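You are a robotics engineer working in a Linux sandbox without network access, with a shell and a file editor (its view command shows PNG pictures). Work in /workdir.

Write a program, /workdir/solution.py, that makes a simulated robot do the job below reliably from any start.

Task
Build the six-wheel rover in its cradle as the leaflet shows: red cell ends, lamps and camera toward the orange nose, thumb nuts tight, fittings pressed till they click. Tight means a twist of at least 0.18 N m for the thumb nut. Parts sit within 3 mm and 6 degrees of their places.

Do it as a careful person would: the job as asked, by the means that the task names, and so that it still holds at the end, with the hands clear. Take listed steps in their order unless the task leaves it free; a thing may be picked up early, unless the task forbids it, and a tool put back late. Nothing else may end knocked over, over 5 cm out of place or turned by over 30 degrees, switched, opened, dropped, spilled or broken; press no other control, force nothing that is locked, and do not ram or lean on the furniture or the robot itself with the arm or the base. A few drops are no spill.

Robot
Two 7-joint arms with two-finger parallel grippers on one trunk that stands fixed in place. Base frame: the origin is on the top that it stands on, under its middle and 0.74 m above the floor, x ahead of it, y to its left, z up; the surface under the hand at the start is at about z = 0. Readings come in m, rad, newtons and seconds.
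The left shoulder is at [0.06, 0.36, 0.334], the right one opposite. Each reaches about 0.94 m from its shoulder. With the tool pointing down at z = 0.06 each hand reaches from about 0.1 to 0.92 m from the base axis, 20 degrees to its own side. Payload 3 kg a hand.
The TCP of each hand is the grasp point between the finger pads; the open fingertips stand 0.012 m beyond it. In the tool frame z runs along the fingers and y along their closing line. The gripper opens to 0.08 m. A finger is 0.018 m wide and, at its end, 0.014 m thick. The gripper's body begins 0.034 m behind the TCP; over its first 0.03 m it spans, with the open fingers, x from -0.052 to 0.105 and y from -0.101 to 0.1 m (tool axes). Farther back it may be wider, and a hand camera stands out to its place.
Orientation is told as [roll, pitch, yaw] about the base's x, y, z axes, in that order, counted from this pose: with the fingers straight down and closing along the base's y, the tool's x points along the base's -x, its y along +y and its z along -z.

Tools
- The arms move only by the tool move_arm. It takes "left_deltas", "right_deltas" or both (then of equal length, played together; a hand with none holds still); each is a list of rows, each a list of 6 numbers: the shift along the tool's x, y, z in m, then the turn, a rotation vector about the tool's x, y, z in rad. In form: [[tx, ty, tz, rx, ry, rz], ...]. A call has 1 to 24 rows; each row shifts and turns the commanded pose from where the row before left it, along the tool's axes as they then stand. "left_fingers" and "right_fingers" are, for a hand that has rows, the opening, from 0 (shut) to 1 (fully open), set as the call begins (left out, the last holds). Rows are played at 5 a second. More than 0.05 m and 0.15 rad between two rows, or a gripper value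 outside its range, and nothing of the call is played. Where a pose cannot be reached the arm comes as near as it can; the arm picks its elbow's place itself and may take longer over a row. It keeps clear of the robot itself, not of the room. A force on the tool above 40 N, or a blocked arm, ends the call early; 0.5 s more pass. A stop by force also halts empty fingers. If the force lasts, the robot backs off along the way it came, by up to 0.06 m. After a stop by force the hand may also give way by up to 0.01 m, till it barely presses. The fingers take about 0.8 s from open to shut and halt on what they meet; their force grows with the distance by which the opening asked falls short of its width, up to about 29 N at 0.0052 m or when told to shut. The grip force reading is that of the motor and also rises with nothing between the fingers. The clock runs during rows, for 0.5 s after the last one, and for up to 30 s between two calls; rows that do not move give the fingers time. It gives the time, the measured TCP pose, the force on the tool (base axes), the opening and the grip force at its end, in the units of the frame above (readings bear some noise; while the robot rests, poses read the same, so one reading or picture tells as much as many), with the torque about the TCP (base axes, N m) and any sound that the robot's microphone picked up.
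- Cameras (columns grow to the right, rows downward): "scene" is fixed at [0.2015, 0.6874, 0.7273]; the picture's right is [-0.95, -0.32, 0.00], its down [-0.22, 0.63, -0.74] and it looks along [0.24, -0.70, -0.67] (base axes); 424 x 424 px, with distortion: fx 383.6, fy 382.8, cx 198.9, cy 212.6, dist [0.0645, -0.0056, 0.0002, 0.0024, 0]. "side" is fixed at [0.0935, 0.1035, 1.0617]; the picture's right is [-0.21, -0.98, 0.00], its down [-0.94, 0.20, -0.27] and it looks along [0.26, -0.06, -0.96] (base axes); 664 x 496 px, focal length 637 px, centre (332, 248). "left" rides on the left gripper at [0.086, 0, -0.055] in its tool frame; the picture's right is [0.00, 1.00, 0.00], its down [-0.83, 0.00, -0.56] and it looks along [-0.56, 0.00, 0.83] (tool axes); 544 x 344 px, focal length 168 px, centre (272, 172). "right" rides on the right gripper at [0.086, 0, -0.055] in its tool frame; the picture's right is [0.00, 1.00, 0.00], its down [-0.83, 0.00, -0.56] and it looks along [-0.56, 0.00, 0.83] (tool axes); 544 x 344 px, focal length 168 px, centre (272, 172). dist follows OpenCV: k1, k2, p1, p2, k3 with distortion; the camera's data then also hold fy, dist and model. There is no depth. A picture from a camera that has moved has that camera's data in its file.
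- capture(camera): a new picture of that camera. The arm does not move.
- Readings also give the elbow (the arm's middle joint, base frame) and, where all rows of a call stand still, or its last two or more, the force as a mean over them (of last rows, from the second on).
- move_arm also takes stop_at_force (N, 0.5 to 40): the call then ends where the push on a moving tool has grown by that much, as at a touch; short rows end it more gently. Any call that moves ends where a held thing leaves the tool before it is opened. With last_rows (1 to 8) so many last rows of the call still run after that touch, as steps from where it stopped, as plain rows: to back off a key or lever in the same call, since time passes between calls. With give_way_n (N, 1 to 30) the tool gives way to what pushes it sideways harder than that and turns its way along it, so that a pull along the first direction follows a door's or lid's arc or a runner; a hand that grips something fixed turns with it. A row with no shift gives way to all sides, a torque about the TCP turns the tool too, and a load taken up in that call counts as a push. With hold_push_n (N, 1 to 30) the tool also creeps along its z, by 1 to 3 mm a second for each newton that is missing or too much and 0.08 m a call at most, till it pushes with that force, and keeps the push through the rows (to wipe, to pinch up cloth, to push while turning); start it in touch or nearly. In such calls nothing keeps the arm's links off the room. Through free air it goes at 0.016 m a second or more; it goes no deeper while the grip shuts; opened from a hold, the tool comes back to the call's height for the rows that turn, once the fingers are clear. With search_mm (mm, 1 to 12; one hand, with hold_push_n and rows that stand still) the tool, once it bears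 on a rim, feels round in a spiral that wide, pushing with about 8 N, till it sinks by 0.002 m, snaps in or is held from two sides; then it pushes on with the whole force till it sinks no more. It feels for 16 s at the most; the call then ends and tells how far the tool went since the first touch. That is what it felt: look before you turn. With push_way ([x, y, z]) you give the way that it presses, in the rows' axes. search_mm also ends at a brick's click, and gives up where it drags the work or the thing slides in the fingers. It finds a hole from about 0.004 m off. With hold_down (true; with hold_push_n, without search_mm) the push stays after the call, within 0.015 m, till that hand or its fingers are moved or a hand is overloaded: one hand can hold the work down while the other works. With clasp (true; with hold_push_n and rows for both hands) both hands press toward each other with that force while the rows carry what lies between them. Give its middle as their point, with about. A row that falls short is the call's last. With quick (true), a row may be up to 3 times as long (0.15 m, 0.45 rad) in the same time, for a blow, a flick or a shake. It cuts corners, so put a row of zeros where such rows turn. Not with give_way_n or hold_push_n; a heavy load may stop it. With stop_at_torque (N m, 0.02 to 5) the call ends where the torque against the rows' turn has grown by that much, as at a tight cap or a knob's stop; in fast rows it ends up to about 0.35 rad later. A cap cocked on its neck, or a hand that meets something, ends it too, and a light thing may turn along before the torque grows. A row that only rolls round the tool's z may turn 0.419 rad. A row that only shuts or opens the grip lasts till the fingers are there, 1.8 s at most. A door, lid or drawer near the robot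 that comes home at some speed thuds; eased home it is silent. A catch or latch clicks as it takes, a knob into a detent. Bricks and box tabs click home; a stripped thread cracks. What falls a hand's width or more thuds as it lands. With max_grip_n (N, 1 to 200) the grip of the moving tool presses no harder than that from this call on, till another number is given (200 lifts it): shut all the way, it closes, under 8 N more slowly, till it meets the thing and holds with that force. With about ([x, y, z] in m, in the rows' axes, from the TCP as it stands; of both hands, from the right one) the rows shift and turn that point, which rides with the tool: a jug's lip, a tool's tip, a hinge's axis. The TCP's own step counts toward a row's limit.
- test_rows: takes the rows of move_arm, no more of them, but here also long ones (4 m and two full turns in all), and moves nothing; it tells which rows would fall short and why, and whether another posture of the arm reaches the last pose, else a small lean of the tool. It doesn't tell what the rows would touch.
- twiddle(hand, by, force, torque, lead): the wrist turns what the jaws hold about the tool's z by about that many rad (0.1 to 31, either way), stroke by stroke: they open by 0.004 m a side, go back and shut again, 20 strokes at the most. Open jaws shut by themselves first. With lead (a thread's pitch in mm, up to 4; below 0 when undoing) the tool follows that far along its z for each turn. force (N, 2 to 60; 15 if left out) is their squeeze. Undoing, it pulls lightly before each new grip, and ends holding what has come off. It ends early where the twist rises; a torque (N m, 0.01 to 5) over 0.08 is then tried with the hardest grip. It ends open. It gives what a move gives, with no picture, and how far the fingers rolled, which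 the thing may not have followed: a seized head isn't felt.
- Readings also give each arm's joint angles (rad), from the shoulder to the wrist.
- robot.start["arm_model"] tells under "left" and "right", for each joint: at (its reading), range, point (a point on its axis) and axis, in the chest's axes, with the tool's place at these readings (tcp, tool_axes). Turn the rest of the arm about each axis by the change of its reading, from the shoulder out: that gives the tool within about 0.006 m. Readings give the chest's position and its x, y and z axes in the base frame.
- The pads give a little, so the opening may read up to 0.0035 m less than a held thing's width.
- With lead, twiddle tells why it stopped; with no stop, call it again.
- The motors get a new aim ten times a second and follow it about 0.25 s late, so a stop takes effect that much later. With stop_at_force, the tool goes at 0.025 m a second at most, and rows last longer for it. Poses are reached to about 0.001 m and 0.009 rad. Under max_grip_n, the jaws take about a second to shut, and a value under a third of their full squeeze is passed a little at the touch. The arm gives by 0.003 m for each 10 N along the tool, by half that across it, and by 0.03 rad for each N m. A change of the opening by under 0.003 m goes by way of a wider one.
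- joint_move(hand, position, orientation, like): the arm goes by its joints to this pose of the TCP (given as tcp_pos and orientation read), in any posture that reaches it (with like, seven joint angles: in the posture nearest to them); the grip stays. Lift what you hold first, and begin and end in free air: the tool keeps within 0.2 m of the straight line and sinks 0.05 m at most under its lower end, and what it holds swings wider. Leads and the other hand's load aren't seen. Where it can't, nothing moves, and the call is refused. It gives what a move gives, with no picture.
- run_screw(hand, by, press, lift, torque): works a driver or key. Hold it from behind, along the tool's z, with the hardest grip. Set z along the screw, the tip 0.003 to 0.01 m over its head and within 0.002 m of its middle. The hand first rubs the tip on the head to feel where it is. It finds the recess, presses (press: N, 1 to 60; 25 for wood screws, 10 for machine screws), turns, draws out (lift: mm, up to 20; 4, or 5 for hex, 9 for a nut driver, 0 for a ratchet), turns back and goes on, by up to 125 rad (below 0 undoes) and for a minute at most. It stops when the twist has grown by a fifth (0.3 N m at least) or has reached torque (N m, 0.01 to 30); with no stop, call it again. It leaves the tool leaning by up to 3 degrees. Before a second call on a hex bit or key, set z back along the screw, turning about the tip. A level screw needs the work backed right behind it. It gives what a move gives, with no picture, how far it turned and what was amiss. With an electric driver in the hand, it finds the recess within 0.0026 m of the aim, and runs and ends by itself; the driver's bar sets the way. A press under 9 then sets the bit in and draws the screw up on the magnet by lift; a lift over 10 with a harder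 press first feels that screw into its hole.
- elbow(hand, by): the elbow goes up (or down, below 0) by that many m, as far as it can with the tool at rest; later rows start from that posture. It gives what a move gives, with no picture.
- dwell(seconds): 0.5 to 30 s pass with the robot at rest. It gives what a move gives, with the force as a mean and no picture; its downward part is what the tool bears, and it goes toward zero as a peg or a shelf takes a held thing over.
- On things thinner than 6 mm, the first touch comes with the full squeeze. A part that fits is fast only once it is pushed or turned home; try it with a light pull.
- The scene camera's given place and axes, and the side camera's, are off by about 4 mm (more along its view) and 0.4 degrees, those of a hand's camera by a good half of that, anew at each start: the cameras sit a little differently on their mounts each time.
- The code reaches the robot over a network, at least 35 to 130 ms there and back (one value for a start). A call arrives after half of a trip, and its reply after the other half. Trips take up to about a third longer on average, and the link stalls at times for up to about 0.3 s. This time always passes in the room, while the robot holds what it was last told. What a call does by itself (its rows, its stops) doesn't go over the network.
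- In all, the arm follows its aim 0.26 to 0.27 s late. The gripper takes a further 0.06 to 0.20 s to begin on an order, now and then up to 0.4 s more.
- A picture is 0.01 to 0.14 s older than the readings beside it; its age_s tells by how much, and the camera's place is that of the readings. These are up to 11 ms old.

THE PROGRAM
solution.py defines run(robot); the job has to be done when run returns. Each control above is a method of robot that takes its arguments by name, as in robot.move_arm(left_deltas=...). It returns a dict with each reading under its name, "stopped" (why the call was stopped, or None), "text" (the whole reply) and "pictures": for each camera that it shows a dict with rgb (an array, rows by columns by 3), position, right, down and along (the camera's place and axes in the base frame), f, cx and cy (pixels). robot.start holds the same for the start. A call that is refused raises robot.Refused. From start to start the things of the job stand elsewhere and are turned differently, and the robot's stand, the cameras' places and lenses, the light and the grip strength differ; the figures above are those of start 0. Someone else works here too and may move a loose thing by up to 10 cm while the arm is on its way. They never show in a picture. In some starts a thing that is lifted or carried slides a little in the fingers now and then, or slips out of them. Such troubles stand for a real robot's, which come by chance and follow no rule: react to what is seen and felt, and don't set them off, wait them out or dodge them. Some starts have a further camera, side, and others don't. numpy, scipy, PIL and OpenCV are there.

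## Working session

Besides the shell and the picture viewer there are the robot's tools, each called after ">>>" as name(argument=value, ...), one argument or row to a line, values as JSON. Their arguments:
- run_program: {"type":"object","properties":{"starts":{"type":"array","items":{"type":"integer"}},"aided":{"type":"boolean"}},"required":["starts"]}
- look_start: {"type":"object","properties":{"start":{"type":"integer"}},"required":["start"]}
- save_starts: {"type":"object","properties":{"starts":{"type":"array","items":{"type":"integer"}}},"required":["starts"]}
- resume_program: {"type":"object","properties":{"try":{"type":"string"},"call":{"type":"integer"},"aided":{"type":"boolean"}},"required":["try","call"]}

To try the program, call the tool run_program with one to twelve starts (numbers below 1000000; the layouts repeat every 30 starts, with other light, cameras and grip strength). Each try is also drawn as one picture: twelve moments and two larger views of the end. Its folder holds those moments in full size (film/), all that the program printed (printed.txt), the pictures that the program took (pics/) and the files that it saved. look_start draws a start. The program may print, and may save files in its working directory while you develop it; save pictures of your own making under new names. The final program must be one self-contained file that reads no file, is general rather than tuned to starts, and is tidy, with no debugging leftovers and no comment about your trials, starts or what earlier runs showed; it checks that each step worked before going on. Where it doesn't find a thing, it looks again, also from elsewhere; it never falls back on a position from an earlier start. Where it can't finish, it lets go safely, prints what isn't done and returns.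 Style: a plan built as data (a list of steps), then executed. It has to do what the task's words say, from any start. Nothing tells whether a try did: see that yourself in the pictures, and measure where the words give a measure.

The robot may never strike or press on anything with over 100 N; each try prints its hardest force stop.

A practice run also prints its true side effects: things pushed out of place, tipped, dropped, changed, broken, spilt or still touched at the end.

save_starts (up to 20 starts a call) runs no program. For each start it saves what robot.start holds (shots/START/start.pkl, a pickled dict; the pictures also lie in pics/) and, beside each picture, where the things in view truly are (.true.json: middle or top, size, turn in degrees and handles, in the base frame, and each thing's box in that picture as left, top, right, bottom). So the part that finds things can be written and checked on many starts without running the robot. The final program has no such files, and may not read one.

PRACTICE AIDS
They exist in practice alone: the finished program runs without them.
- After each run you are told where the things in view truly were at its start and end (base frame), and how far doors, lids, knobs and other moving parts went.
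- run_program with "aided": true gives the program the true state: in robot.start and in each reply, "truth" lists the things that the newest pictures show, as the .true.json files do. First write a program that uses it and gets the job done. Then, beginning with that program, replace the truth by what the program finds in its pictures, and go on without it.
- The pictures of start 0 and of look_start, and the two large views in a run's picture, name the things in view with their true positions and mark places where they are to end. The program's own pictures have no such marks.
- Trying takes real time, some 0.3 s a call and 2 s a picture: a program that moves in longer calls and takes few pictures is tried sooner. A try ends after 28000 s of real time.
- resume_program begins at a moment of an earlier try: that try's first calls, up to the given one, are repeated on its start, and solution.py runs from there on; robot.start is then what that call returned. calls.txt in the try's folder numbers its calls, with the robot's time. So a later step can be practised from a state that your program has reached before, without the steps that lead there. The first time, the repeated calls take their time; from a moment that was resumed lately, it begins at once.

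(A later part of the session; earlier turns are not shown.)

```bash
cd /workdir; cat src/s10_planning.py; cat dev/plan.py dev/rec.py dev/survey.py dev/off.py dev/data.py dev/det.py
```

```text
from s9_scene import *  # SECTION

# ======================================================================================
# Choosing how to hold a part, so that it can be both picked up and built in, if need be
# after it has been put down and taken anew.  Costs are on one scale; infinite is impossible.
# ======================================================================================

PAD_HALF_WIDTH, PAD_BACK, PAD_TIP, RECESS = 9.0, -5.0, 12.0, 2.3
STEEPEST, REGRASP_COST, NUT_PLAY = 62 * DEG, 1.2, 7.0
PALM = Shape(palm_solids())


@dataclass
class Grasps:
    """Tool poses in a part's frame, with the width between the pads and the costs of each."""
    tools: np.ndarray
    widths: np.ndarray
    costs: np.ndarray
    fitting_costs: np.ndarray

    def __getitem__(self, chosen):
        return Grasps(*(column[chosen] for column in vars(self).values()))

    def with_turns(self, turns):
        """Each of them after each of the turns."""
        repeated = self[np.tile(np.arange(len(self.tools)), len(turns))]
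        repeated.tools = (turns[:, None] @ self.tools).reshape(-1, 4, 4)
        return repeated


def squeeze(points):
    """For a part's points in the tool frame: the middle between the shut pads' contacts, the width there and how
    deep in the fingers they bear.  None if they would get no sure hold."""
    x, y, z = points[np.abs(points[:, 0]) < PAD_HALF_WIDTH + 2.5].T

    def under_pad(margin):
        return (np.abs(x) < PAD_HALF_WIDTH + margin) & (z > PAD_BACK - min(margin, 0)) & (z < PAD_TIP + margin)

    sure, possible = under_pad(-2.8), under_pad(1.2)
    if not sure.any() or np.ptp(y[possible]) > min(np.ptp(y[sure]) + 0.5, FULL_OPENING - 4):
        return None
    middle, width = (y[sure].max() + y[sure].min()) / 2, np.ptp(y[sure])
    if np.any((z <= PAD_BACK) & (np.abs(y - middle) > width / 2 + RECESS)):
        return None
    contacts = [np.c_[x, z][under_pad(0) & (side * (y - middle) > width / 2 - 0.3)] for side in BOTH]
    one, other = (contact.mean(0) for contact in contacts)
    if np.linalg.norm(one - other) > 4:
        return None
    return np.insert((one + other) / 2, 1, middle), width, PAD_TIP - max(contact[:, 1].min() for contact in contacts)


@functools.cache
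def grasps_of(kind):
    found = []
    for pinch in kind.pinches:
        first = frame(np.cross(pinch.axis, X if abs(pinch.axis[0]) < 0.9 else Y), pinch.axis)
        for point, angle, back in itertools.product(pinch.points, range(0, 360, 10), (0, 3, 6, 9)):
            tool = pose(point, first @ rot(Y * angle * DEG)) @ pose(-back * Z)
            hold = squeeze(apply(inv(tool), kind.shape.cloud(1.5)))
            if hold and np.hypot(hold[0][0], hold[0][2] - back) < 8:
                middle, width, depth = hold
                cost = pinch.cost + 0.35 * max(0, 1 - depth / 12) + 0.007 * abs(apply(inv(tool), kind.balance)[0])
                for way in (tool @ pose(middle * Y, rot(half * np.pi * Z)) for half in (0, 1)):
                    if PALM.depth_inside(apply(inv(way), kind.cloud)).max() < -2:
                        found.append((way, width, cost, pinch.fitting_cost))
    return Grasps(*map(np.array, zip(*found)))


def slope_cost(tools):
    slope = np.arccos(np.clip(-tools[..., 2, 2], -1, 1))
    return np.where(slope < STEEPEST, 0.9 * slope ** 2, np.inf)


@functools.cache
def table_costs(kind):
    """For each of a kind's ways to rest, the cost of each grasp on a clear table."""
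    grasps, out = grasps_of(kind), []
    turned = grasps.with_turns(kind.turns)
    for up in kind.rests:
        tools = pose(-(kind.cloud @ up).min() * Z, up_to_z(up)) @ turned.tools
        upward = tools[:, 2, :3]
        lowest = np.minimum((upward @ np.array([(x, 0, PAD_TIP) for x in (-9, 9)]).T).min(1) - np.abs(upward[:, 1]) * (turned.widths / 2 + 20),
                            (upward @ PALM.corners.reshape(-1, 3).T).min(1) - 3)
        out.append(np.where(tools[:, 2, 3] + lowest > 1.5, slope_cost(tools), np.inf).reshape(len(kind.turns), -1).min(0))
    return np.array(out) + grasps.costs


@dataclass
class Choice:
    """A pose of a hand about a part."""
    cost: float
    hand: Hand
    tool: np.ndarray
    joints: np.ndarray
    width: float
    place: np.ndarray       # of the part


class Planner:
    """Plans the handling of parts of one kind that are to go to one seat, or with no seat just out of the way."""

    def __init__(self, mover, scene, kind, seat=None):
        self.mover, self.scene, self.kind, self.seat = mover, scene, kind, seat
        self.grasps, on_table = grasps_of(kind), table_costs(kind)
        at_seat = {hand: np.zeros(len(self.grasps.tools)) for hand in mover.hands} if seat is None else self.seat_costs()
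        via_table = np.inf
        for _ in range(4):
            self.rest_costs = (on_table + np.minimum(np.min(list(at_seat.values()), 0), via_table)).min(1)
            via_table = REGRASP_COST + (on_table + self.rest_costs[:, None]).min(0)
        self.onward = {hand: np.minimum(costs, via_table) for hand, costs in at_seat.items()}

    def arm_costs(self, hand, room, tools):
        """The posture costs of many poses; those that are nearly alike share one."""
        keys = np.c_[tools[:, :3, 1:3].reshape(-1, 6) * 5, tools[:, :3, 3] / 60].round()
        _, first, which = np.unique(keys, axis=0, return_index=True, return_inverse=True)
        return self.mover.posture_cost(hand, room, tools[first])[0][which.ravel()]

    def fitting_costs(self, room, tools, widths):
        """The hand's costs at the seat.  About a nut it has to stand straight and be free to turn."""
        cost = 1.5 * slope_cost(tools)
        if self.kind.fastening != 'screw':
            upright = np.isfinite(cost)
            cost[upright] += room.hand_cost(tools[upright], widths[upright])
            return cost
        cost[-tools[:, 2, 2] < np.cos(4 * DEG)] = np.inf
        for k in np.nonzero(np.isfinite(cost))[0]:
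            strokes = tools[k] @ pose(0.7 * -Z, rot(np.outer(np.arange(12), Z) * np.pi / 6))
            cost[k] += room.hand_cost(strokes, np.full(12, widths[k]), NUT_PLAY).max()
        return cost

    def seat_costs(self):
        room, turns = self.scene.room(), self.kind.turns
        grasps = self.grasps.with_turns(turns)
        tools, cost = self.seat @ grasps.tools, grasps.fitting_costs.copy()
        fit = np.isfinite(cost)
        cost[fit] += self.fitting_costs(room, tools[fit], grasps.widths[fit])
        fit, by_hand = np.isfinite(cost), {hand: cost.copy() for hand in self.mover.hands}
        for hand, total in by_hand.items():
            total[fit] += self.arm_costs(hand, room, tools[fit])
        return {hand: total.reshape(len(turns), -1).min(0) for hand, total in by_hand.items()}

    def cheapest(self, room, tools, widths, places, bounds, hand_cost=None):
        """The best choice among the poses; bounds holds, for each hand, what each costs before hand and arm are tried."""
        least, best = np.min(list(bounds.values()), 0), None
        order = np.argsort(least)[:np.isfinite(least).sum()]
        for batch in np.array_split(order, len(order) // 250 + 1):
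            if not len(batch) or (best and least[batch[0]] > best.cost - 0.1):
                break
            cramped = (hand_cost or room.hand_cost)(tools[batch], widths[batch])
            for hand, bound in bounds.items():
                total = bound[batch] + cramped
                free = np.nonzero(total < (best.cost if best else np.inf))[0]
                total = total[free] + self.arm_costs(hand, room, tools[batch[free]])
                few = free[np.argsort(total)[:6]]
                cost, joints = self.mover.posture_cost(hand, room, tools[batch[few]])
                for c, k, q in zip(cost + bound[batch[few]] + cramped[few], batch[few], joints):
                    if c < (best.cost if best else np.inf):
                        best = Choice(c, hand, tools[k], q, widths[k], places[k])
        return best

    def pick(self, place, room):
        """The best way to pick up a part that lies there, or None."""
        turns = self.kind.turns
        grasps = self.grasps.with_turns(turns)
        tools, places = place @ grasps.tools, np.repeat(place @ turns, len(self.grasps.tools), 0)
        bounds = {hand: slope_cost(tools) + grasps.costs + np.tile(onward, len(turns)) + 0.03 * (hand in self.mover.parked)
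                  for hand, onward in self.onward.items()}
        return self.cheapest(room, tools, grasps.widths, places, bounds)

    def fitting(self, hand, width):
        """The best way to bring what the hand holds to the seat, or None."""
        room, places = self.scene.room(), self.seat @ self.kind.turns
        tools = places @ inv(hand.held)
        held_as = self.grasps.tools[:, :3] - inv(hand.held)[:3]
        nearest = np.argmin(np.linalg.norm(held_as[..., 3], axis=1) / 8 + np.linalg.norm(held_as[..., :3], axis=(1, 2)))
        bounds = {hand: self.grasps.fitting_costs[nearest] + 0.03 * gap(hand.pose, tools)[1]}
        return self.cheapest(room, tools, np.full(len(tools), width), places, bounds, functools.partial(self.fitting_costs, room))

    def clear_spots(self, near):
        """Level places on the table and the mat with the most room round them, and a cost for each."""
        heights = self.scene.room().tight.heights[::3, ::3]
        level = ndimage.maximum_filter(heights, 3) - ndimage.minimum_filter(heights, 3) < 1
        flat, free = (3 * ndimage.distance_transform_edt(mask) for mask in (level & (heights < 13), heights < 20))
        xs, ys = (np.arange(n) * 3 + corner for n, corner in zip(heights.shape, Relief.CORNER))
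        points = np.stack(np.broadcast_arrays(xs[:, None], ys, heights - 0.8), -1)
        cost = (1 - (free - self.kind.radius) / 70).clip(0) + np.linalg.norm(points[..., :2] - near[:2], axis=-1) / 1500
        cost[(flat < 0.85 * self.kind.radius) | (np.abs(points[..., 0]) > 400) | (np.abs(points[..., 1] - 10) > 230)] = np.inf
        spots = []
        while len(spots) < 10 and np.isfinite(cost.min()):
            best = np.unravel_index(cost.argmin(), cost.shape)
            spots.append((points[best], 0.4 * cost[best]))
            cost[np.linalg.norm(points[..., :2] - points[best][:2], axis=-1) < 55] = np.inf
        return spots

    def put_down(self, hand, width, away_from=None):
        """The best way to put down what the hand holds, so that it can be taken anew, or None."""
        kind, room, choices = self.kind, self.scene.room(), []
        ways = np.array([pose(-(kind.cloud @ up).min() * Z, rot(Z * yaw * DEG) @ up_to_z(up)) @ kind.turns
                         for up in kind.rests for yaw in range(0, 360, 30)]).reshape(-1, 4, 4)
        ways[:, :2, 3] -= (ways[:, :3, :3] @ kind.middle + ways[:, :3, 3])[:, :2]
        costs = slope_cost(ways @ inv(hand.held)) + np.repeat(self.rest_costs.clip(0, 9), len(ways) // len(kind.rests))
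        for spot, cost in self.clear_spots(hand.pose[:3, 3]):
            if away_from is None or np.linalg.norm((spot - away_from)[:2]) > 120:
                places = shifted(ways, spot)
                choices.append(self.cheapest(room, places @ inv(hand.held), np.full(len(ways), width), places, {hand: costs + cost}))
        choices = sorted(filter(None, choices), key=lambda choice: choice.cost)[:4]
        for choice in choices:
            again = self.pick(choice.place, room)
            choice.cost += 0.7 * again.cost if again else 20
        return min(choices, key=lambda choice: choice.cost, default=None)
"""plays the plan offline on recorded detections"""
from data import *
from s10_planning import *
from s4_arm import Hand
K={k.name:k for k in CONTENTS}
def play(run,verbose):
    n=int(run.split('start')[-1])
    class Rb: start=pickle.load(open(f'/workdir/shots/{n%30}/start.pkl','rb'))
    hands=[Hand(Rb,h) for h in('left','right')]
    for h in hands: h.base=inv(station(n))
    sc=Scene(hands); sc.unseen=[]; sc.parts=[Part(K[a].shape,T,K[a]) for a,T in pickle.load(open(f'/workdir/v/det_{run}.pkl','rb'))]; mv=Mover(Rb,hands,sc); T0=time.time(); line=[]
    tl=lambda T:np.arccos(-T[2,2].clip(-1,1))/DEG
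    for st in PLAN:
        t=time.time(); seat=([p.place for p in sc.parts if p.kind is st.on]+[pose()])[0]@st.seat; pl=Planner(mv,sc,st.kind,seat); t1=time.time()-t; txt=''; tot=0
        for k in range(5):
            opts=[(pl.pick(p.place,sc.room(p)),p) for p in sc.loose() if p.kind is st.kind]; p=opts[0][1]; opts=[o for o in opts if o[0]]
            if not opts: txt+=f' NO PICK {p.middle.round()}'; tot=99; break
            c,p=min(opts,key=lambda o:o[0].cost); h=c.hand; h.load=p; h.held=inv(c.tool)@c.place; h.reported=inv(h.base)@c.tool; tot=tot or c.cost
            txt+=f' [{h.name[0]} {p.middle.round().astype(int).tolist()} c={c.cost:.2f} tilt {tl(c.tool):.0f} w={c.width:.0f} g={inv(h.held)[:3,3].round().astype(int).tolist()}]'
            f=pl.fitting(h,c.width)
            if f: txt+=f' fit c={f.cost:.2f} tilt {tl(f.tool):.0f}'; h.load=None; break
            d=pl.put_down(h,c.width); h.load=None
            if not d: txt+=' NO PUT'; tot=99; break
            p.place=d.place; txt+=f' put tilt {tl(d.tool):.0f} up={d.place[2,:3].round(1).tolist()}'
        else: tot=99
        p.place=seat; p.built=True; line.append(f'{tot:.1f}'+'*'*k)
        if verbose or tot>4: print(f'{run[4:]} {st.kind.name:12s} {t1:.1f}+{time.time()-t-t1:.1f}s',txt)
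    print(run[4:],' '.join(line),'%.0fs'%(time.time()-T0),flush=True)
if __name__=='__main__':
    if sys.argv[1]=='v':
        for k in dict.fromkeys(CONTENTS): t=time.time(); g=grasps_of(k); table_costs(k); print(k.name,len(g.tools),'%.1fs'%(time.time()-t),end='; ')
        print()
    for r in sys.argv[2:] or RUNS: play(r,sys.argv[1]=='v')
"""development recorder: logs every call with its reply"""
import pickle,time,os,sys,numpy as np
STD=('left_','right_','chest','time_s','left joints','right joints')
def extra(r): return ' | '.join(l for l in r['text'].split('\n') if not l.startswith(STD+('stops so far',))).replace('the force on the tool changed by as much as was asked; the commanded pose now lies on the row\'s line, as far along as the tool got','force')
class Rec:
    def __init__(s,robot,verbose=True):
        s.robot=robot; s.start=robot.start; s.Refused=robot.Refused; s.f=open('calls.pkl','wb'); s.n=0; s.npic=0; s.log=open('log.txt','w',buffering=1); s.t0=time.time(); s.t=0
        pickle.dump(('start',{},robot.start),s.f)
    def say(s,*a): print(*a,file=s.log)
    def __getattr__(s,name):
        fn=getattr(s.robot,name)
        def call(**kw):
            s.n+=1
            try: r=fn(**kw)
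            except s.Refused as e:
                pickle.dump((name,kw,str(e)),s.f); s.say(f'#{s.n} {name} REFUSED',e); raise
            pickle.dump((name,kw,r),s.f); s.f.flush(); s.last=r
            if name=='capture': s.say(f'#{s.n} pic {s.npic}',kw['camera']); s.npic+=1; return r
            if name=='test_rows': s.say(f'#{s.n} test',r['text'][:200].replace('\n',' | ')); return r
            h=kw.get('hand') or ('left' if 'left_deltas' in kw else 'right' if 'right_deltas' in kw else getattr(s,'h','left')); s.h=h
            o=' '.join(f'{k}={len(v) if k.endswith("deltas") else np.round(v,3).tolist()}' for k,v in kw.items() if k not in('hand','like','position','orientation'))
            s.say(f'#{s.n} t={r["time_s"]} {name} {o.replace("_deltas","").replace(h+"_fingers","f")} ->',np.round(np.array(r[h+'_tcp_pos'])*1000,1).tolist(),'F',r[h+'_ft_force'],'op %.1f'%(1000*r[h+'_opening']),extra(r))
            return r
        return call
def calls(d):
    f=open(d+'/calls.pkl','rb'); out=[]
    while True:
        try: out.append(pickle.load(f))
        except (EOFError,pickle.UnpicklingError): return out
import sys,re,os,json,pickle; sys.path[:0]=['/workdir/src','/workdir/dev']
from s6_motion import *
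from rec import *
from exp import station
class Scene:
    def __init__(s,hands):
        s.fixed=Relief().with_bodies([Body(Shape(ground_solids()+furniture_solids()+[box('x',470,300,(0,100))]),pose())])
        s.r=Room(s.fixed,[Body(Shape(robot_solids([h.arm.points[0] for h in hands])),hands[0].base)])
    def room(s,w): return s.r
def run(robot):
    n=int(re.search(r'start(\d+)',os.getcwd()).group(1)); rb=Rec(robot)
    hands=[Hand(rb,h) for h in('left','right')]
    for h in hands:
        if h.pose[2,3]<370: h.move([shifted(h.pose,Z*(380-h.pose[2,3]))])
    for h in hands: h.base=inv(station(n))
    mv=Mover(rb,hands,Scene(hands)); sh=Shape(chassis_solids()+cradle_solids())
    for h,e in zip(hands,(-1,1)):
        mv.travel(h,h.base@pose((400,-50*e,300),rot(Y*0.5)@TOOL_DOWN)); vs=[h.look()]
        for T in (tool_pose((30*e,30,140),0,43),tool_pose((20,0,135),-83,6),tool_pose((-40*e,20,135),0,-6),tool_pose((-20,0,135),83,6)):
            rb.say('reach',h.reach(T[None])[1]); mv.travel(h,T); vs.append(h.look())
        rb.say('cal',calibrate(h,vs,sh))
        for x,y in ((110,-170),(350,-130),(350,60),(320,225),(130,130)):
            v=mv.look_at(np.array([x*e,y,10.]),250,[h]); rb.say('view',v.camera[:3,3].round(0))
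    mv.park(h)
"""offline helpers: recorded pictures as Views"""
import sys,glob,pickle,time,json; sys.path[:0]=['/workdir/src','/workdir/tools','/workdir/dev']
from s3_vision import *
np.set_printoptions(suppress=True,precision=2,linewidth=160)
def rd_pose(r,h): return pose(1000*np.array(r[h+'_tcp_pos']),Rotation.from_euler('xyz',r[h+'_orientation']).as_matrix()@TOOL_DOWN)
def pic_pose(p): return pose(1000*np.array(p['position']),rot(rotvec(np.stack([p['right'],p['down'],p['along']],1))))
class H:
    def __init__(s,name,n):
        st=pickle.load(open(f'/workdir/shots/{n%30}/start.pkl','rb'))
        s.name=name; s.opening=80; s.mount_error=pose(); s.base=pose()
def station(n):
    T=[t for c in('side','scene','left','right') for t in json.load(open(f'/workdir/shots/{n%30}/pics/000_{c}.true.json'))['things'] if t['name']=='camera mast'][0]['centre']
    return pose((T[0]*1000-150,T[1]*1000+180,0),rot(-90*DEG*Z))
def load(run):
    d=glob.glob(f'/workdir/runs/{run}')[0]; n=int(d.split('start')[-1])
    S=pickle.load(open(d+'/shots.pkl','rb')); hands={h:H(h,n) for h in('left','right')}
    for h in hands.values():
        h.base=inv(station(n))
        M=[untwist(inv(rd_pose(s['read'],h.name))@pic_pose(s['pic'])) for s in S if s['cam']==h.name]
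        if M:
            h.mount=pose((85.65,0,-54.5),twist(np.median(M,0))[:3,:3])
            h.camera_bias=np.median([(pic_pose(s['pic'])-rd_pose(s['read'],h.name)@h.mount)[:3,3] for s in S if s['cam']==h.name],0)
    V=[]
    for s in S:
        h=hands[s['cam']]; h.opening=1000*s['read'][h.name+'_opening']; v=View(h,s['pic']); v.tag=s['tag']; v.joints=np.array(s['read'][h.name+'_joint angles']); v.truth=s.get('truth'); V.append(v)
    return n,hands,V
def u8(v): return (255*(v.rgb/255.)**0.8).astype(np.uint8)
def over(v,bodies,sc=2,step=2.):
    im=cv2.resize(u8(v),None,fx=sc,fy=sc,interpolation=cv2.INTER_CUBIC)
    near,_=v.draw(bodies); near=cv2.erode(near,np.ones((3,3)))
    for b in bodies:
        eye=apply(inv(b.place),v.camera[:3,3]); 
        if not any(s.sharp for s in b.shape.solids): continue
        P=apply(b.place,b.shape.outline(eye,step)[0]); uv,z=v.project(P)
        k=(z>10)&(v.read(near,uv)*(z-1.5)<1); uv=np.rint((uv[k]+0.5)*sc-0.5).astype(int); uv=uv[(uv>=0).all(1)&(uv<im.shape[1::-1]).all(1)]
        im[uv[:,1],uv[:,0]]=(255,255,0)
    return im
def zoom(v,c,half,n=240,bodies=(),step=None):
    C=v.camera; d=unit(c-C[:3,3]); D=np.linalg.norm(c-C[:3,3]); up=Z if abs(d[2])<0.97 else Y
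    r=unit(np.cross(d,up)); dn=np.cross(d,r); g=(np.arange(n)-(n-1)/2)/(n/2)*half
    uv=v.project(c+g[None,:,None]*r+g[:,None,None]*dn)[0].astype(np.float32)
    im=cv2.remap(u8(v),uv[...,0],uv[...,1],cv2.INTER_CUBIC)
    for b in bodies:
        eye=apply(inv(b.place),C[:3,3]); P=np.concatenate([s.outline(eye,step or half/20)[0] for s in b.shape.solids])
        P=P[b.shape.cast(eye,unit(P-eye))[0]>np.linalg.norm(P-eye,axis=1)-0.8]; q=apply(b.place,P)-C[:3,3]
        uv=np.rint(np.c_[q@r,q@dn]/(q@d)[:,None]*D/half*n/2+(n-1)/2).astype(int); uv=uv[(uv>=0).all(1)&(uv<n).all(1)]
        im[uv[:,1],uv[:,0]]=(255,255,0)
    return im
def label(im,t): cv2.putText(im,str(t),(3,14),0,0.45,(255,0,255),1); return im
def save(rows,name='a'):
    rows=[r for r in rows if len(r)]
    W=max(sum(i.shape[1] for i in r) for r in rows)
    cv2.imwrite(f'/workdir/v/{name}.png',np.vstack([np.pad(np.hstack(r),((0,0),(0,W-sum(i.shape[1] for i in r)),(0,0))) for r in rows])[:,:,::-1])
def grid(ims,cols,name='a'): save([ims[i:i+cols] for i in range(0,len(ims),cols)],name)
def calib(hands,V,tags=('high','cal'),show=True):
    sh=Shape(chassis_solids()+cradle_solids())
    for h in hands.values():
        vs=[v for v in V if v.hand is h and v.tag in tags]; t=time.time(); b=h.base
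        s=calibrate(h,vs,sh); x=untwist(h.mount_error); y=untwist(b@inv(h.base))
        if show: print(h.name,'sup %.2f'%s,'mount',x[:3],x[3:]/DEG,'station',y[:3],y[3:]/DEG,'%.1fs'%(time.time()-t))
def replay(run,cal=None):
    from rec import calls
    from s4_arm import Hand
    d=glob.glob(f'/workdir/runs/{run}*')[0]; n=int(d.split('start')[-1]); C=calls(d)
    class Rb: start=C[0][2]
    hands={h:Hand(Rb,h) for h in('left','right')}; V=[]
    for h in hands.values(): h.base,h.mount_error=pickle.load(open(cal or f'/workdir/dev/cal{n}.pkl','rb'))[h.name]
    for k,(name,kw,r) in enumerate(C[1:]):
        if isinstance(r,str) or name=='test_rows': continue
        if name=='capture': v=View(hands[kw['camera']],r['pictures'][kw['camera']]); v.call=k+1; v.truth=r.get('truth'); V.append(v)
        else:
            for h in hands.values(): h.note(r)
    return hands,V
def replay2(d):
    from rec import calls
    from s4_arm import Hand
    d=glob.glob(f'/workdir/runs/{d}')[0]; n=int(d.split('start')[-1]); C=calls(d)
    class Rb: start=C[0][2]
    hands={h:Hand(Rb,h) for h in('left','right')}; V=[]
    for h in hands.values(): h.base=inv(station(n))
    for k,(name,kw,r) in enumerate(C[1:]):
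        if isinstance(r,str) or name=='test_rows': continue
        if name=='capture': v=View(hands[kw['camera']],r['pictures'][kw['camera']]); v.call=k+1; v.truth=r.get('truth'); V.append(v)
        else:
            for h in hands.values(): h.note(r)
    return n,hands,V
"""survey recordings with truth, for developing the finder"""
from off import *
RUNS=['020_start0']+[f'022_start{n}' for n in (2,4,7,8,17,24,25,28)]+[f'008_start{n}' for n in (11,20,9,22,27,14)]
CH=Shape(chassis_solids()+cradle_solids())
def get(run):
    if run.startswith('008'):
        n,H,V=load(run); calib(H,V,show=False); V=[v for v in V if v.tag!='park']
    else:
        n,H,V=replay2(run)
        for h in H.values(): calibrate(h,[v for v in V if v.hand is h][:5],CH)
    return n,H,V
def truth(n):
    seen={}
    for c in ('side','scene','left','right'):
        for t in json.load(open(f'/workdir/shots/{n%30}/pics/000_{c}.true.json'))['things']: seen[(t['name'],tuple(t['centre']))]=t
    S=inv(station(n))
    return [dict(name=t['name'],c=apply(S,1000*np.array(t['centre'])),yaw=t['yaw']+90,tilt=t['tilt']) for t in seen.values()]
from data import *
from s8_finding import *
NAMES={'green cell':CELL,'blue wheel unit':BLUE_WHEEL,'yellow wheel unit':YELLOW_WHEEL,'headlamp bar':LAMP_BAR,'rear bumper':BUMPER,'thumb nut':NUT,'sample canister':CANISTER,'rover deck':DECK,'rover camera':CAMERA,'camera mast':MAST}
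FIX=Shape(ground_solids()+furniture_solids()+chassis_solids()+cradle_solids())
def fixed(H): return [Body(FIX,pose()),Body(Shape(robot_solids([(60,360,334),(60,-360,334)])),H['left'].base)]
def ang(T,k):
    yaw=np.arctan2(T[1,0],T[0,0])/DEG+(180 if k is YELLOW_WHEEL else 0); return (yaw+180)%360-180,np.arccos(T[2,2])/DEG
def detect(run,verbose=True):
    n,H,V=get(run); B=fixed(H); t=time.time()
    S=[Sight(v,B) for v in V]; ground=Relief().with_bodies(B[:1]).grown(-1,0); out=[]; TR=truth(n); t0=time.time()-t
    missing=list(CONTENTS); F=Finder(S,ground)
    while missing:
        t=time.time(); g=F.search(missing[0],(-460,-300),(460,340),missing); k=g.kind; missing.remove(k); p=Part(k.shape,g.place,k); out.append((p,g))
        for s in S: s.add([p])
        F.ground=Relief().with_bodies(B[:1]+[p for p,g in out]).grown(-1,0)
        c=[x for x in TR if NAMES.get(x['name']) is k]; y,tl=ang(g.place,k); e=''; bad=g.merit<0.3
        if c:
            x=min(c,key=lambda x:np.linalg.norm(x['c']-p.middle)); d=p.middle-x['c']; dy=(y-x['yaw']+180)%360-180
            if k.symmetry[1]==2: dy=(dy+90)%180-90
            if k.symmetry[1]>2 and k is not CELL: dy=0
            dt=0 if k is CELL else tl-x['tilt']
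            e=f"d={d.round(1)} dyaw={dy:.0f} tilt={tl:.0f}/{x['tilt']}"; bad|=np.linalg.norm(d)>4 or abs(dy)>8 or abs(dt)>8
        else: e=f'tilt={tl:.0f}'
        if verbose or bad: print(f"{run[4:]} {k.name:12s} {p.middle.round()} m={g.match:.2f} s={g.support:.2f} lead={g.lead:.2f} {time.time()-t:.1f}s",e,'<<<' if bad else '')
    pickle.dump([(p.kind.name,p.place) for p,g in out],open(f'/workdir/v/det_{run}.pkl','wb'))
    return V,S,out
if __name__=='__main__':
    for r in sys.argv[2:] or RUNS: V,S,out=detect(r,sys.argv[1]=='v')
```

```bash
cd /workdir; ls -t v | head -40; ls; ls runs | tr '\n' ' '; cat dev/exp.py; cat dev/pal.py
```

```text
a.png
det_022_start25.pkl
o1.txt
det_022_start24.pkl
det_008_start14.pkl
o2.txt
det_022_start17.pkl
det_008_start27.pkl
det_022_start8.pkl
det_008_start22.pkl
det_022_start7.pkl
det_008_start9.pkl
det_008_start20.pkl
det_022_start4.pkl
det_008_start11.pkl
det_022_start2.pkl
det_020_start0.pkl
det_022_start28.pkl
pal.pkl
leaf_s.png
leaf.png
lay4.png
lay3.png
lay2.png
lay1.png
lay0.png
s0_side.png
dev
pics
runs
shots
solution.py
src
start0
tools
v
003_start0 004_start22 005_start0 006_start0 007_start0 008_start11 008_start14 008_start20 008_start22 008_start27 008_start9 009_start11 010_start11 011_start11 012_start11 013_start11 014_start11 015_start11 016_start11 017_start11 018_start11 019_start11 020_start0 020_start29 021_start29 022_start10 022_start17 022_start2 022_start24 022_start25 022_start26 022_start28 022_start29 022_start4 022_start5 022_start7 022_start8 """helpers for mechanics experiments"""
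import sys,re,os,json,pickle; sys.path[:0]=['/workdir/src','/workdir/dev']
from s4_arm import *
from rec import *
np.set_printoptions(suppress=True,precision=2,linewidth=160)
def station(n):
    T=[t for c in('side','scene','left','right') for t in json.load(open(f'/workdir/shots/{n%30}/pics/000_{c}.true.json'))['things'] if t['name']=='camera mast'][0]['centre']
    return pose((T[0]*1000-150,T[1]*1000+180,0),rot(-90*DEG*Z))
def tool(p,yaw=0,pitch=0,roll=0):
    """yaw 0: camera toward the robot (world -y)"""
    return pose(p,rot(Z*(90+yaw)*DEG)@rot(Y*pitch*DEG)@rot(X*roll*DEG)@TOOL_DOWN)
def show(T): return f'{T[:3,3].round(1)} {(Rotation.from_matrix(T[:3,:3]).as_euler("xyz")/DEG).round(1)}'
class Ex:
    def __init__(s,robot,resume=None):
        s.n=int(re.search(r'start(\d+)',os.getcwd()).group(1))
        if resume:
            c=calls(resume); st=dict(c[0][2]); st.update({k:v for k,v in robot.start.items() if k not in('pictures','arm_model')}); now=robot.start
            s.rb=Rec(robot); s.rb.start=c[0][2]
        else: s.rb=Rec(robot)
        s.say=s.rb.say; s.H={h:Hand(s.rb,h) for h in('left','right')}; s.views=[]
        for h in s.H.values():
            h.base=inv(station(s.n))
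            if resume: h.base,h.mount_error=pickle.load(open(f'/workdir/dev/cal{s.n}.pkl','rb'))[h.name]; h.note(now)
    def go(s,h,T,opening=None,still=1):
        q,ok=h.reach(T[None]); assert ok[0],'no ik'
        if opening is not None and abs(opening-h.opening)>3: h.move(opening=opening,still=1)
        h.swing(T,q[0]); s.say('  go err',np.array(gap(h.pose,T)).round(3),'dq',(h.joints-q[0]).round(2))
    def park(s,h):
        e=1 if h.name=='left' else -1
        if h.pose[2,3]<200: h.move([shifted(h.pose,Z*(200-h.pose[2,3]))])
        s.go(h,h.base@pose((200,e*660,380),rot(Z*e*1.0)@TOOL_DOWN),still=0)
    def look(s,h): v=h.look(); s.views.append(v); return v
    def calib(s,h):
        vs=[]; e=1 if h.name=='left' else -1
        for T in (tool((0,40,300),0,29),tool((-30*e,30,135),0,43),tool((20,0,135),-83,6),tool((40*e,20,135),0,-6),tool((-20,0,135),83,6)):
            s.go(h,T,still=2); vs.append(s.look(h))
        sh=Shape(chassis_solids()+cradle_solids())
        s.say('calib',h.name,calibrate(h,vs,sh),untwist(h.mount_error))
        pickle.dump({k:(x.base,x.mount_error) for k,x in s.H.items()},open(f'/workdir/dev/cal{s.n}.pkl','wb'))
    def fit(s,shape,T,vs,belief=None,others=(),reaches=(6,6,4,4,3,2,1.5),name=''):
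        cov=[cv2.dilate(v.draw(list(others))[0],np.ones((3,3))) for v in vs]
        T2,sup=fit_edges(Body(shape,T),vs,cov,stiffness(5,5) if belief is None else belief,reaches,2)
        s.sup=sup; s.say('  fit',name,show(T2),'sup %.2f'%sup,'moved',untwist(inv(T)@T2)/[1,1,1,DEG,DEG,DEG]); return T2
    def truth(s,name):
        s.say('  truth',[(t['centre'],t['yaw'],t['tilt']) for t in s.rb.last.get('truth',{}).get('things',[]) if name in t['name']] if isinstance(s.rb.last.get('truth'),dict) else [(t['centre'],t['yaw'],t['tilt']) for t in s.rb.last.get('truth',[]) if name in t['name']])
    def pick(x,h,name,shape,T,g,w,belief=None,again=None):
        G=T@g; x.go(h,shifted(G,Z*120),80,2); vs=[x.look(h)]; h.move([shifted(G,Z*50)],still=2); vs.append(x.look(h))
        T=x.fit(shape,T,vs,belief,name=name); G=T@g
        if x.sup<0.45:
            assert again; h.move([shifted(h.pose,Z*60)]); return x.pick(h,name,shape,again(T),g,w,belief)
        h.move([shifted(G,Z*25)],min(80,w+10),still=1); h.move([G],stop_at_force=8); x.say('  at grasp',untwist(inv(G)@h.pose).round(3))
        h.move(opening=0,still=1); assert h.opening>3; held=inv(h.pose)@T; x.look(h)
        h.move([shifted(h.pose,Z*110)],still=2); v=x.look(h)
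        held=inv(v.tool)@x.fit(shape,v.tool@held,[v],stiffness(0.7,2),name='held',reaches=(4,3,2,1.5)); return held
    def insert(x,h,name,shape,held,seat,w,err=(0,0,0),up=14,forces=(3,6,10,15,20),push=20,search=None,release=True):
        G=shifted(seat,err)@inv(held); x.go(h,shifted(G,Z*80)); h.move([shifted(G,Z*(up+14))],still=2); x.look(h)
        h.move([shifted(G,Z*up)],still=1); x.say('  hover',show(h.pose@held)); x.look(h)
        for f in forces:
            h.move([shifted(G,-Z*8)],stop_at_force=f,step=4); x.say('  part',show(inv(seat)@h.pose@held))
            if 'heard' in h.text: break
        if push: h.move(still=5,hold_push_n=push,push_way=(-h.pose[2,:3]).tolist(),**({'search_mm':search} if search else {})); x.say('  part',show(inv(seat)@h.pose@held),'tq',h.torque); x.look(h)
        if not release: return
        h.move(opening=min(80,w+8),still=3); h.move([shifted(h.pose,Z*50)],still=2); v=x.look(h); x.truth(name)
        x.fit(shape,seat,[v],stiffness(1,3),name='seated'); h.move([shifted(h.pose,Z*60)])
    def press(x,h,p,yaw=0,forces=(3,8,15,25)):
        G=tool(np.array(p)+12*Z,yaw); x.go(h,shifted(G,Z*60),0); h.move([shifted(G,Z*16)],still=1)
        for f in forces:
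            h.move([shifted(G,-Z*8)],stop_at_force=f,step=4); x.say('  tip',h.pose[:3,3]-G[:3,3])
            if 'heard' in h.text: break
        h.move([shifted(G,Z*90)])
    def things(x):
        t=x.rb.last.get('truth',[]); return t.get('things',[]) if isinstance(t,dict) else t
    def where(x,h,name,T,off,dyaw=0,yaw=0,z=130):
        x.go(h,tool(T[:3,3]*[1,1,0]+[0,0,z],yaw,5),80,1); x.look(h)
        c=[x.P(1000*np.array(t['centre']),t['yaw']+dyaw,off,t['tilt'] if 'wheel' in t['name'] else 0) for t in x.things() if name in t['name']]
        T2=min(c,key=lambda t:gap(t,T)[0]); x.say('  where',name,show(T2),gap(T,T2)[0].round(1)); return T2
    def touch(x,h,p,yaw=0):
        G=tool(np.array(p)+12*Z,yaw); x.go(h,shifted(G,Z*60),0); h.move([shifted(G,Z*12)],still=1)
        h.move([shifted(G,-Z*8)],stop_at_force=3,step=4); x.say('  tip',h.pose[:3,3]-G[:3,3])
        for f in (3,12): h.move(still=6,hold_push_n=f); x.say('  tip',f,h.pose[:3,3]-G[:3,3],'raw',h.reported[2,3]-12-p[2])
        h.move([shifted(G,Z*90)])
    def P(x,c,yaw,off,tilt=0): return inv(station(x.n))@pose(c,rot(Z*yaw*DEG)@rot(X*tilt*DEG))@pose(-np.array(off))
def grasp(p,y,tilt=0): return pose(p,frame(-Z,y)@rot(Y*tilt*DEG))
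def best(h,T,g):
    c=np.array([g,g@pose(r=rot(Z*np.pi))]); o=[h.reach(t@c) for t in T]; return c[np.argmax(np.min([h.arm.room(q)*k for q,k in o],0))]
"""pixel statistics of each colour from detections that agree with the truth"""
from det import *
import collections
K={k.name:k for k in CONTENTS}; acc=collections.defaultdict(list); rng=np.random.default_rng(0)
for run in RUNS:
    n,H,V=get(run); B=fixed(H); TR=truth(n); P=[]
    for name,T in pickle.load(open(f'/workdir/v/det_{run}.pkl','rb')):
        p=Part(K[name].shape,T,K[name]); c=[x for x in TR if NAMES.get(x['name']) is p.kind]
        if (c and min(np.linalg.norm(x['c']-p.middle) for x in c)<3) or (not c and (name!='whip' or p.middle[2]>45)): P.append(p)
    for v in V:
        s=Sight(v,B); logs=np.log(v.rgb+np.float32(4))
        plain=v.free&np.isin(s.expected,[COLOURS.index(c) for c in ('grey','table','wood','teal','cream')])
        nominal=np.log([rgb for rgb,*_ in PALETTE.values()]); light=np.median(logs[plain][::5]-nominal[s.expected[plain][::5]],0)
        _,ix=v.draw(B+P); names=np.array([f'{x.colour}' for b in B for x in b.shape.solids]+[f'{x.colour}/{b.kind.name}' for b in P for x in b.shape.solids]+['none'])
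        u,inv_=np.unique(names,return_inverse=True); c=inv_[ix]
        near=s.cover>1/520
        for j in np.unique(c):
            p=(logs-light)[(cv2.erode((c==j).astype(np.uint8),np.ones((2,2)) if '/' in u[j] else np.ones((3,3)))>0)&v.free&near]
            if len(p)>5: acc[u[j]].append(p[rng.integers(len(p),size=min(len(p),400))])
acc={k:np.concatenate(a) for k,a in acc.items()}; pickle.dump(acc,open('/workdir/v/pal.pkl','wb'))
for k,a in sorted(acc.items()):
    if k.split('/')[0] not in PALETTE: continue
    m=np.median(a,0); st=unit(m-m.mean()+[0.01,0,-0.01]); ax=np.array([np.full(3,1/3),st,np.cross(unit([1,1,1]),st)]); d=(a-m)@ax.T
    sd=np.percentile(abs(d),68,axis=0); ok=(abs(d)<3*sd).all(1)
    print(f'{k:20s}',len(a),np.exp(m).round(),(sd*100).round(1),'slope %.2f'%np.polyfit(d[ok,0],d[ok,1],1)[0])
```

View /workdir/v/leaf.png

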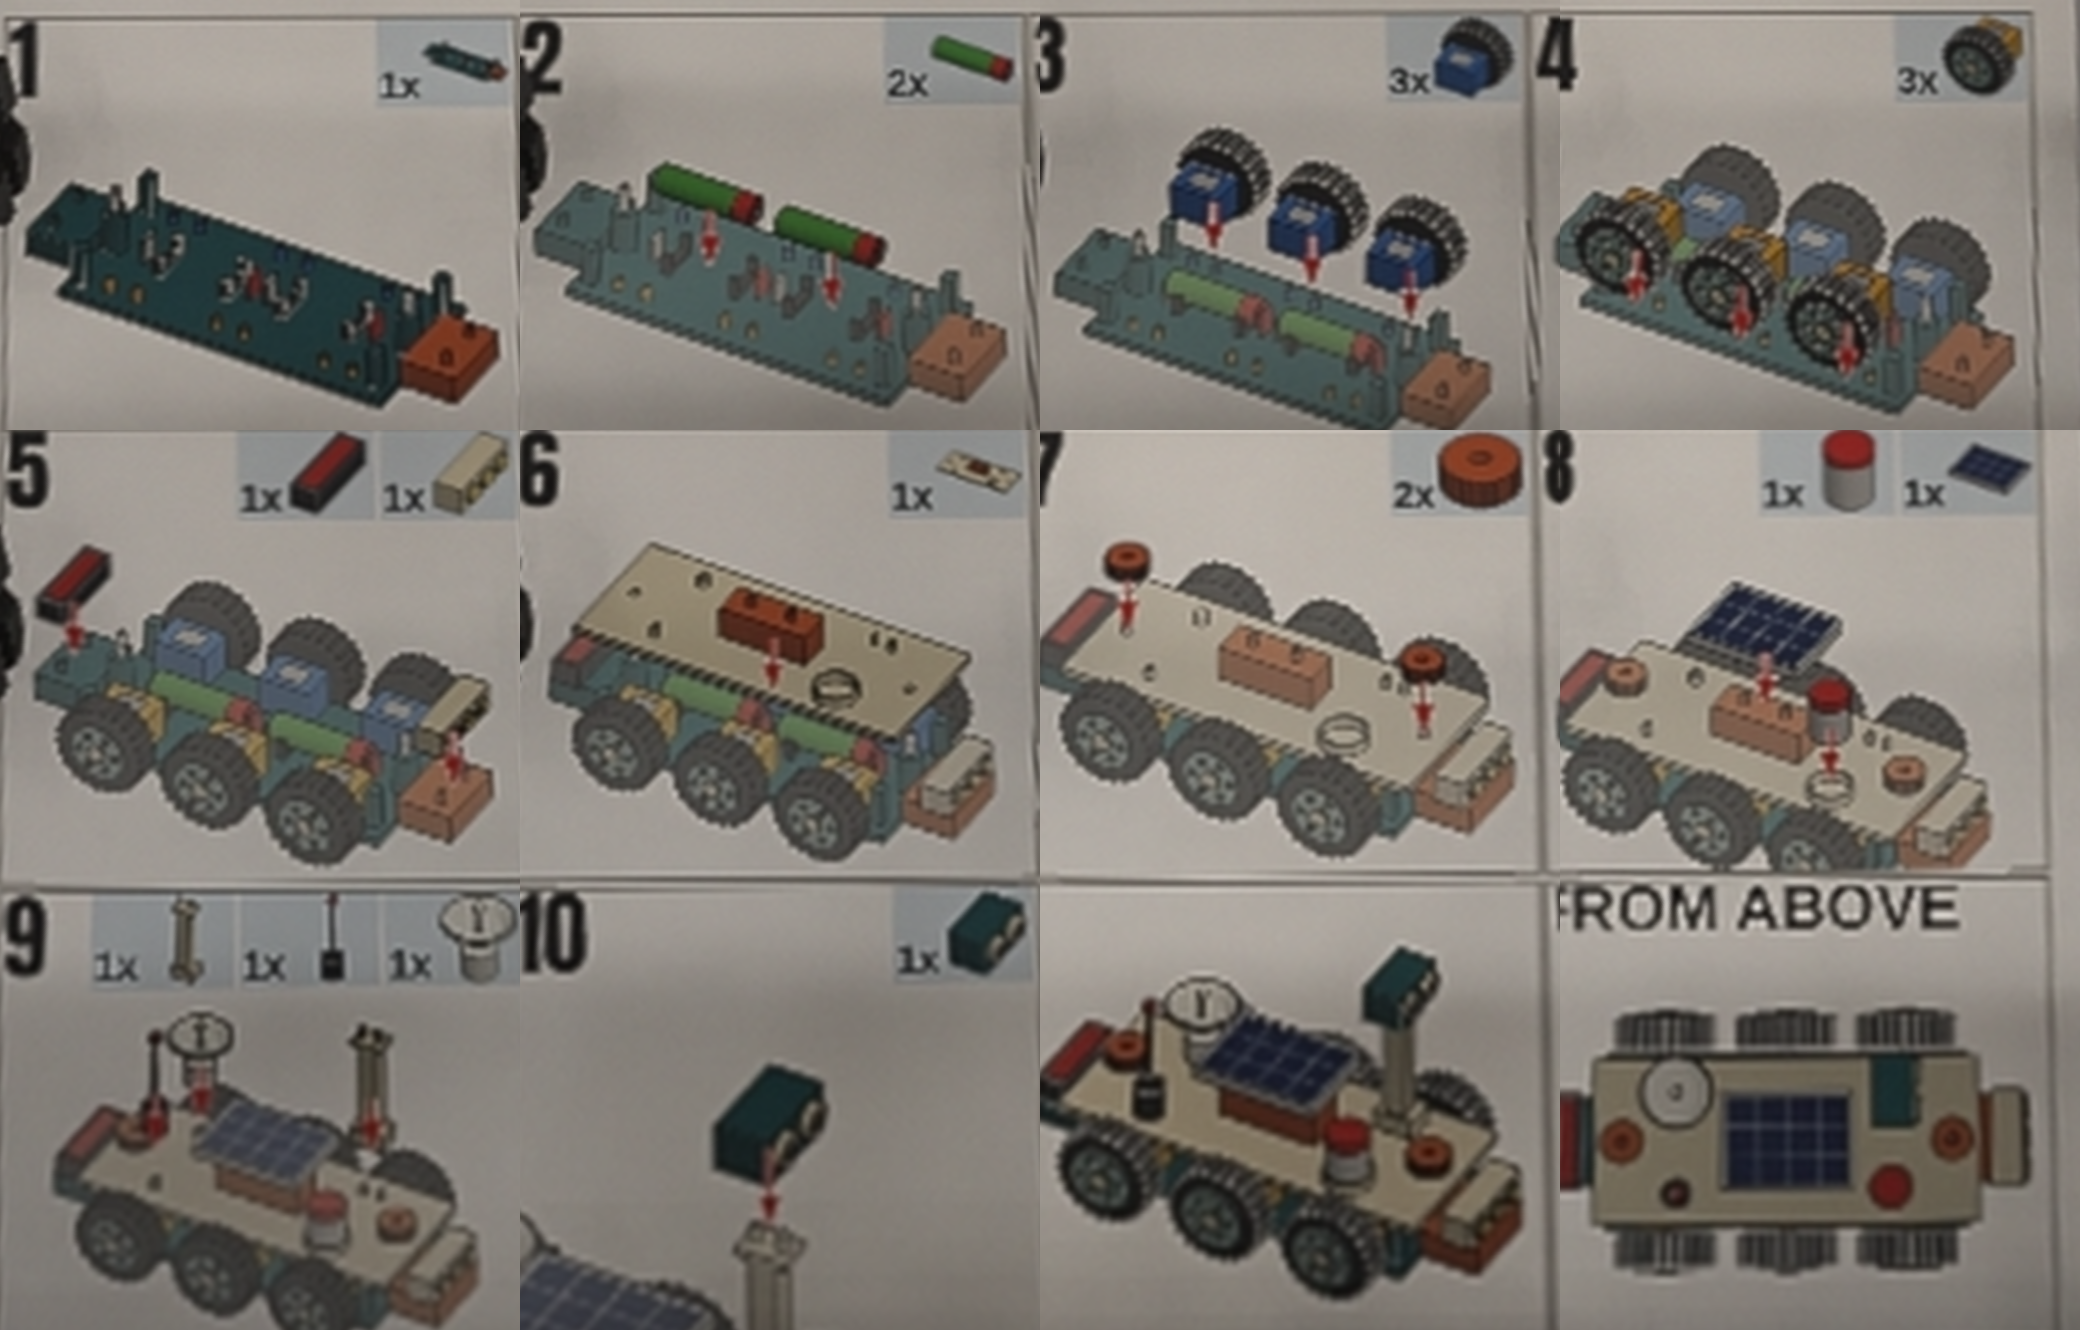

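```bash
cd /workdir/dev; export OMP_NUM_THREADS=1 OPENBLAS_NUM_THREADS=1; (python3 plan.py q 020_start0 022_start2 022_start4 022_start7 022_start8 022_start17 022_start24 > ../v/o1.txt 2>&1 &) ; python3 plan.py q 022_start25 022_start28 008_start11 008_start20 008_start9 008_start22 008_start27 008_start14 > ../v/o2.txt 2>&1; sleep 5; cut -c1-260 ../v/o1.txt ../v/o2.txt
```

```text
start0 cell         0.1+0.0s  NO PICK [-318.   38.   19.]
start0 bumper       0.3+0.0s  NO PICK [-180.  -74.   19.]
start0 1.3 99.0 0.6 0.6 2.6 0.7 0.6 2.4* 99.0 0.3 0.2 0.3 0.3 0.0 0.0 0.9 0.6 0.0 0.4 10s
start2 cell         0.1+0.1s  NO PICK [-329.   13.   19.]
start2 cell         0.1+0.0s  NO PICK [-363. -120.   19.]
start2 yellow wheel 0.1+1.4s  [l [-322, 304, 23] c=6.00 tilt 34 w=18 g=[2, 26, -22]] put tilt 25 up=[0.7, 0.0, -0.7] [l [-312, 240, 28] c=4.05 tilt 45 w=18 g=[34, 26, 11]] put tilt 45 up=[0.7, 0.0, 0.7] [l [51, -216, 28] c=2.98 tilt 10 w=57 g=[2, 25, 13]] put 
start2 99.0 99.0 0.6 0.6 0.2 0.6 2.0 6.0*** 1.7* 1.7 0.2 0.3 0.2 0.3 0.0 0.0 0.6 0.0 0.6 7s
start4 cell         0.1+0.0s  NO PICK [-345.  100.   19.]
start4 bumper       0.1+0.0s  NO PICK [-276.  212.   14.]
start4 lamp bar     0.1+0.0s  NO PICK [252. 211.   9.]
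start4 1.5 99.0 0.6 0.7 0.2 0.6 0.7 0.2 99.0 99.0 0.2 0.7 1.7* 0.6 0.1 0.0 0.6 0.0 0.8 5s
start7 blue wheel   0.1+1.1s  [l [186, -209, 23] c=5.21 tilt 45 w=18 g=[-24, 26, -13]] put tilt 50 up=[-1.0, 0.0, -0.0] [l [63, -204, 28] c=2.96 tilt 20 w=18 g=[-34, 26, 13]] put tilt 25 up=[-0.7, 0.0, 0.7] [l [78, -207, 28] c=0.96 tilt 25 w=18 g=[-22, 26, 37]
start7 bumper       0.1+0.0s  NO PICK [-12. -82.  19.]
start7 0.4 0.5 0.6 0.7 5.2** 0.7 0.6 0.7 99.0 1.9* 0.2 0.4 1.5* 0.0 0.0 0.1 0.6 0.0 0.7 7s
start8 blue wheel   0.1+1.2s  [l [121, -174, 23] c=5.68 tilt 47 w=18 g=[24, 26, -13]] put tilt 50 up=[1.0, 0.0, 0.0] [l [198, -165, 28] c=2.96 tilt 20 w=18 g=[34, 26, 13]] put tilt 25 up=[0.7, 0.0, 0.7] [l [183, -168, 28] c=0.94 tilt 25 w=18 g=[22, 26, 37]] fi
start8 yellow wheel 0.1+1.2s  [r [-251, -163, 25] c=4.22 tilt 22 w=18 g=[-9, 26, -17]] put tilt 0 up=[-1.0, 0.0, -0.0] [r [-78, -219, 28] c=3.04 tilt 0 w=18 g=[-31, 26, 11]] put tilt 45 up=[-0.7, 0.0, 0.7] [l [186, -162, 28] c=1.21 tilt 25 w=18 g=[-22, 26, 37]
start8 bumper       0.1+0.0s  NO PICK [-93.  63.  19.]
start8 lamp bar     0.1+0.0s  NO PICK [ -27. -114.   19.]
start8 0.3 2.3* 0.6 1.2 5.7** 0.6 0.9 4.2** 99.0 99.0 0.2 0.3 1.9* 0.0 0.0 0.0 0.6 0.0 0.3 8s
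start17 blue wheel   0.1+1.1s  [l [202, -171, 23] c=5.31 tilt 12 w=57 g=[0, 26, 11]] put tilt 50 up=[0.0, 1.0, 0.0] [l [273, -162, 25] c=2.62 tilt 30 w=57 g=[0, 34, 16]] put tilt 30 up=[0.0, 0.5, 0.9] [r [-3, -162, 22] c=0.33 tilt 20 w=34 g=[0, 2, 23]] fit c=0
start17 0.4 0.5 0.7 0.8 5.3** 0.6 1.0 4.0 0.9 0.1 0.2 0.3 2.2* 0.0 0.1 0.0 0.6 0.0 0.4 7s
start24 blue wheel   0.1+1.0s  [r [443, 2, 24] c=4.94 tilt 29 w=57 g=[0, 26, 11]] put tilt 30 up=[0.0, 1.0, 0.0] [l [183, -162, 25] c=2.55 tilt 30 w=57 g=[0, 26, 11]] put tilt 30 up=[0.0, 0.5, 0.9] [l [183, -162, 22] c=0.33 tilt 20 w=34 g=[0, 2, 23]] fit c=0.0
start24 lamp bar     0.1+0.0s  NO PICK [155.  53.  19.]
start24 0.4 0.9 0.6 0.8 4.9** 0.6 0.9 2.1* 0.2 99.0 0.2 0.6 1.7* 0.0 0.3 0.0 0.6 0.0 0.2 7s
start25 yellow wheel 0.1+1.0s  [l [-260, 259, 25] c=4.14 tilt 9 w=57 g=[-3, 28, 11]] put tilt 9 up=[-0.9, 0.4, 0.0] [l [51, -180, 25] c=3.08 tilt 29 w=18 g=[-34, 26, 13]] put tilt 25 up=[-0.7, 0.0, 0.7] [r [-153, -165, 28] c=0.92 tilt 25 w=18 g=[-2, 26, 45]] f
start25 0.3 2.9* 0.6 0.8 0.3 0.6 0.8 4.1** 0.6 0.3 0.2 0.3 0.7 0.1 0.9 0.1 0.6 0.1 0.1 11s
start28 cell         0.1+0.0s  NO PICK [-204.  -54.   19.]
start28 2.3* 99.0 0.7 0.7 3.3* 0.6 0.6 0.9 2.3 0.0 0.2 0.3 0.5 0.0 0.0 0.0 0.6 0.0 0.5 6s
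start11 thumb nut    0.6+0.0s  NO PICK [-349.    1.   17.]
start11 0.5 0.7 0.6 0.6 0.1 0.6 0.7 2.2 1.4* 3.2* 0.2 0.3 99.0 0.0 1.0 0.0 0.6 0.1 0.0 5s
start20 canister     0.3+2.0s  [r [64, -168, 16] c=3.95 tilt 13 w=25 g=[-6, 0, 24]] put tilt 10 up=[-1.0, -0.0, 0.0] [r [-39, -165, 12] c=2.86 tilt 0 w=25 g=[-3, 0, 25]] put tilt 0 up=[-1.0, -0.0, 0.0] [r [-39, -165, 12] c=2.86 tilt 0 w=25 g=[-3, 0, 25]] put t
start20 1.0 3.4* 0.6 0.6 0.2 0.8 1.3 2.6 0.8 0.0 0.2 0.6 1.7* 99.0**** 0.0 0.3 0.6 0.1 0.4 8s
start9 cell         0.1+0.0s  NO PICK [-344. -152.   14.]
start9 lamp bar     0.1+0.0s  NO PICK [  4. -82.  19.]
start9 0.5 99.0 0.6 0.6 0.7 0.6 0.6 0.3 1.3* 99.0 0.2 0.3 0.5 0.0 0.1 0.0 0.6 0.1 2.0 5s
start22 0.2 2.3* 0.8 1.0 1.0 0.6 0.7 0.3 1.4* 0.1 0.2 0.3 0.3 3.8* 0.0 0.0 0.6 0.1 0.5 6s
start27 cell         0.1+0.1s  NO PICK [-240.  113.   19.]
start27 cell         0.1+0.0s  NO PICK [-375.  124.   19.]
start27 blue wheel   0.1+1.0s  [r [423, -1, 23] c=5.04 tilt 30 w=57 g=[0, 34, 7]] put tilt 30 up=[0.0, 1.0, 0.0] [r [399, 240, 25] c=2.54 tilt 30 w=57 g=[0, 31, 14]] put tilt 30 up=[0.0, 0.5, 0.9] [r [399, 240, 22] c=0.33 tilt 20 w=34 g=[0, 2, 23]] fit c=0.09 
start27 99.0 99.0 0.8 0.8 5.0** 0.6 0.6 1.1 1.5* 1.0 0.2 0.6 0.7 0.0 0.1 0.0 0.6 0.1 0.8 6s
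start14 bumper       0.1+0.0s  NO PICK [-57.  67.  18.]
start14 0.4 3.0* 0.6 0.6 3.9* 0.6 0.8 2.9* 99.0 0.1 0.2 0.3 0.4 0.0 0.0 0.0 0.6 0.1 0.1 6s
```

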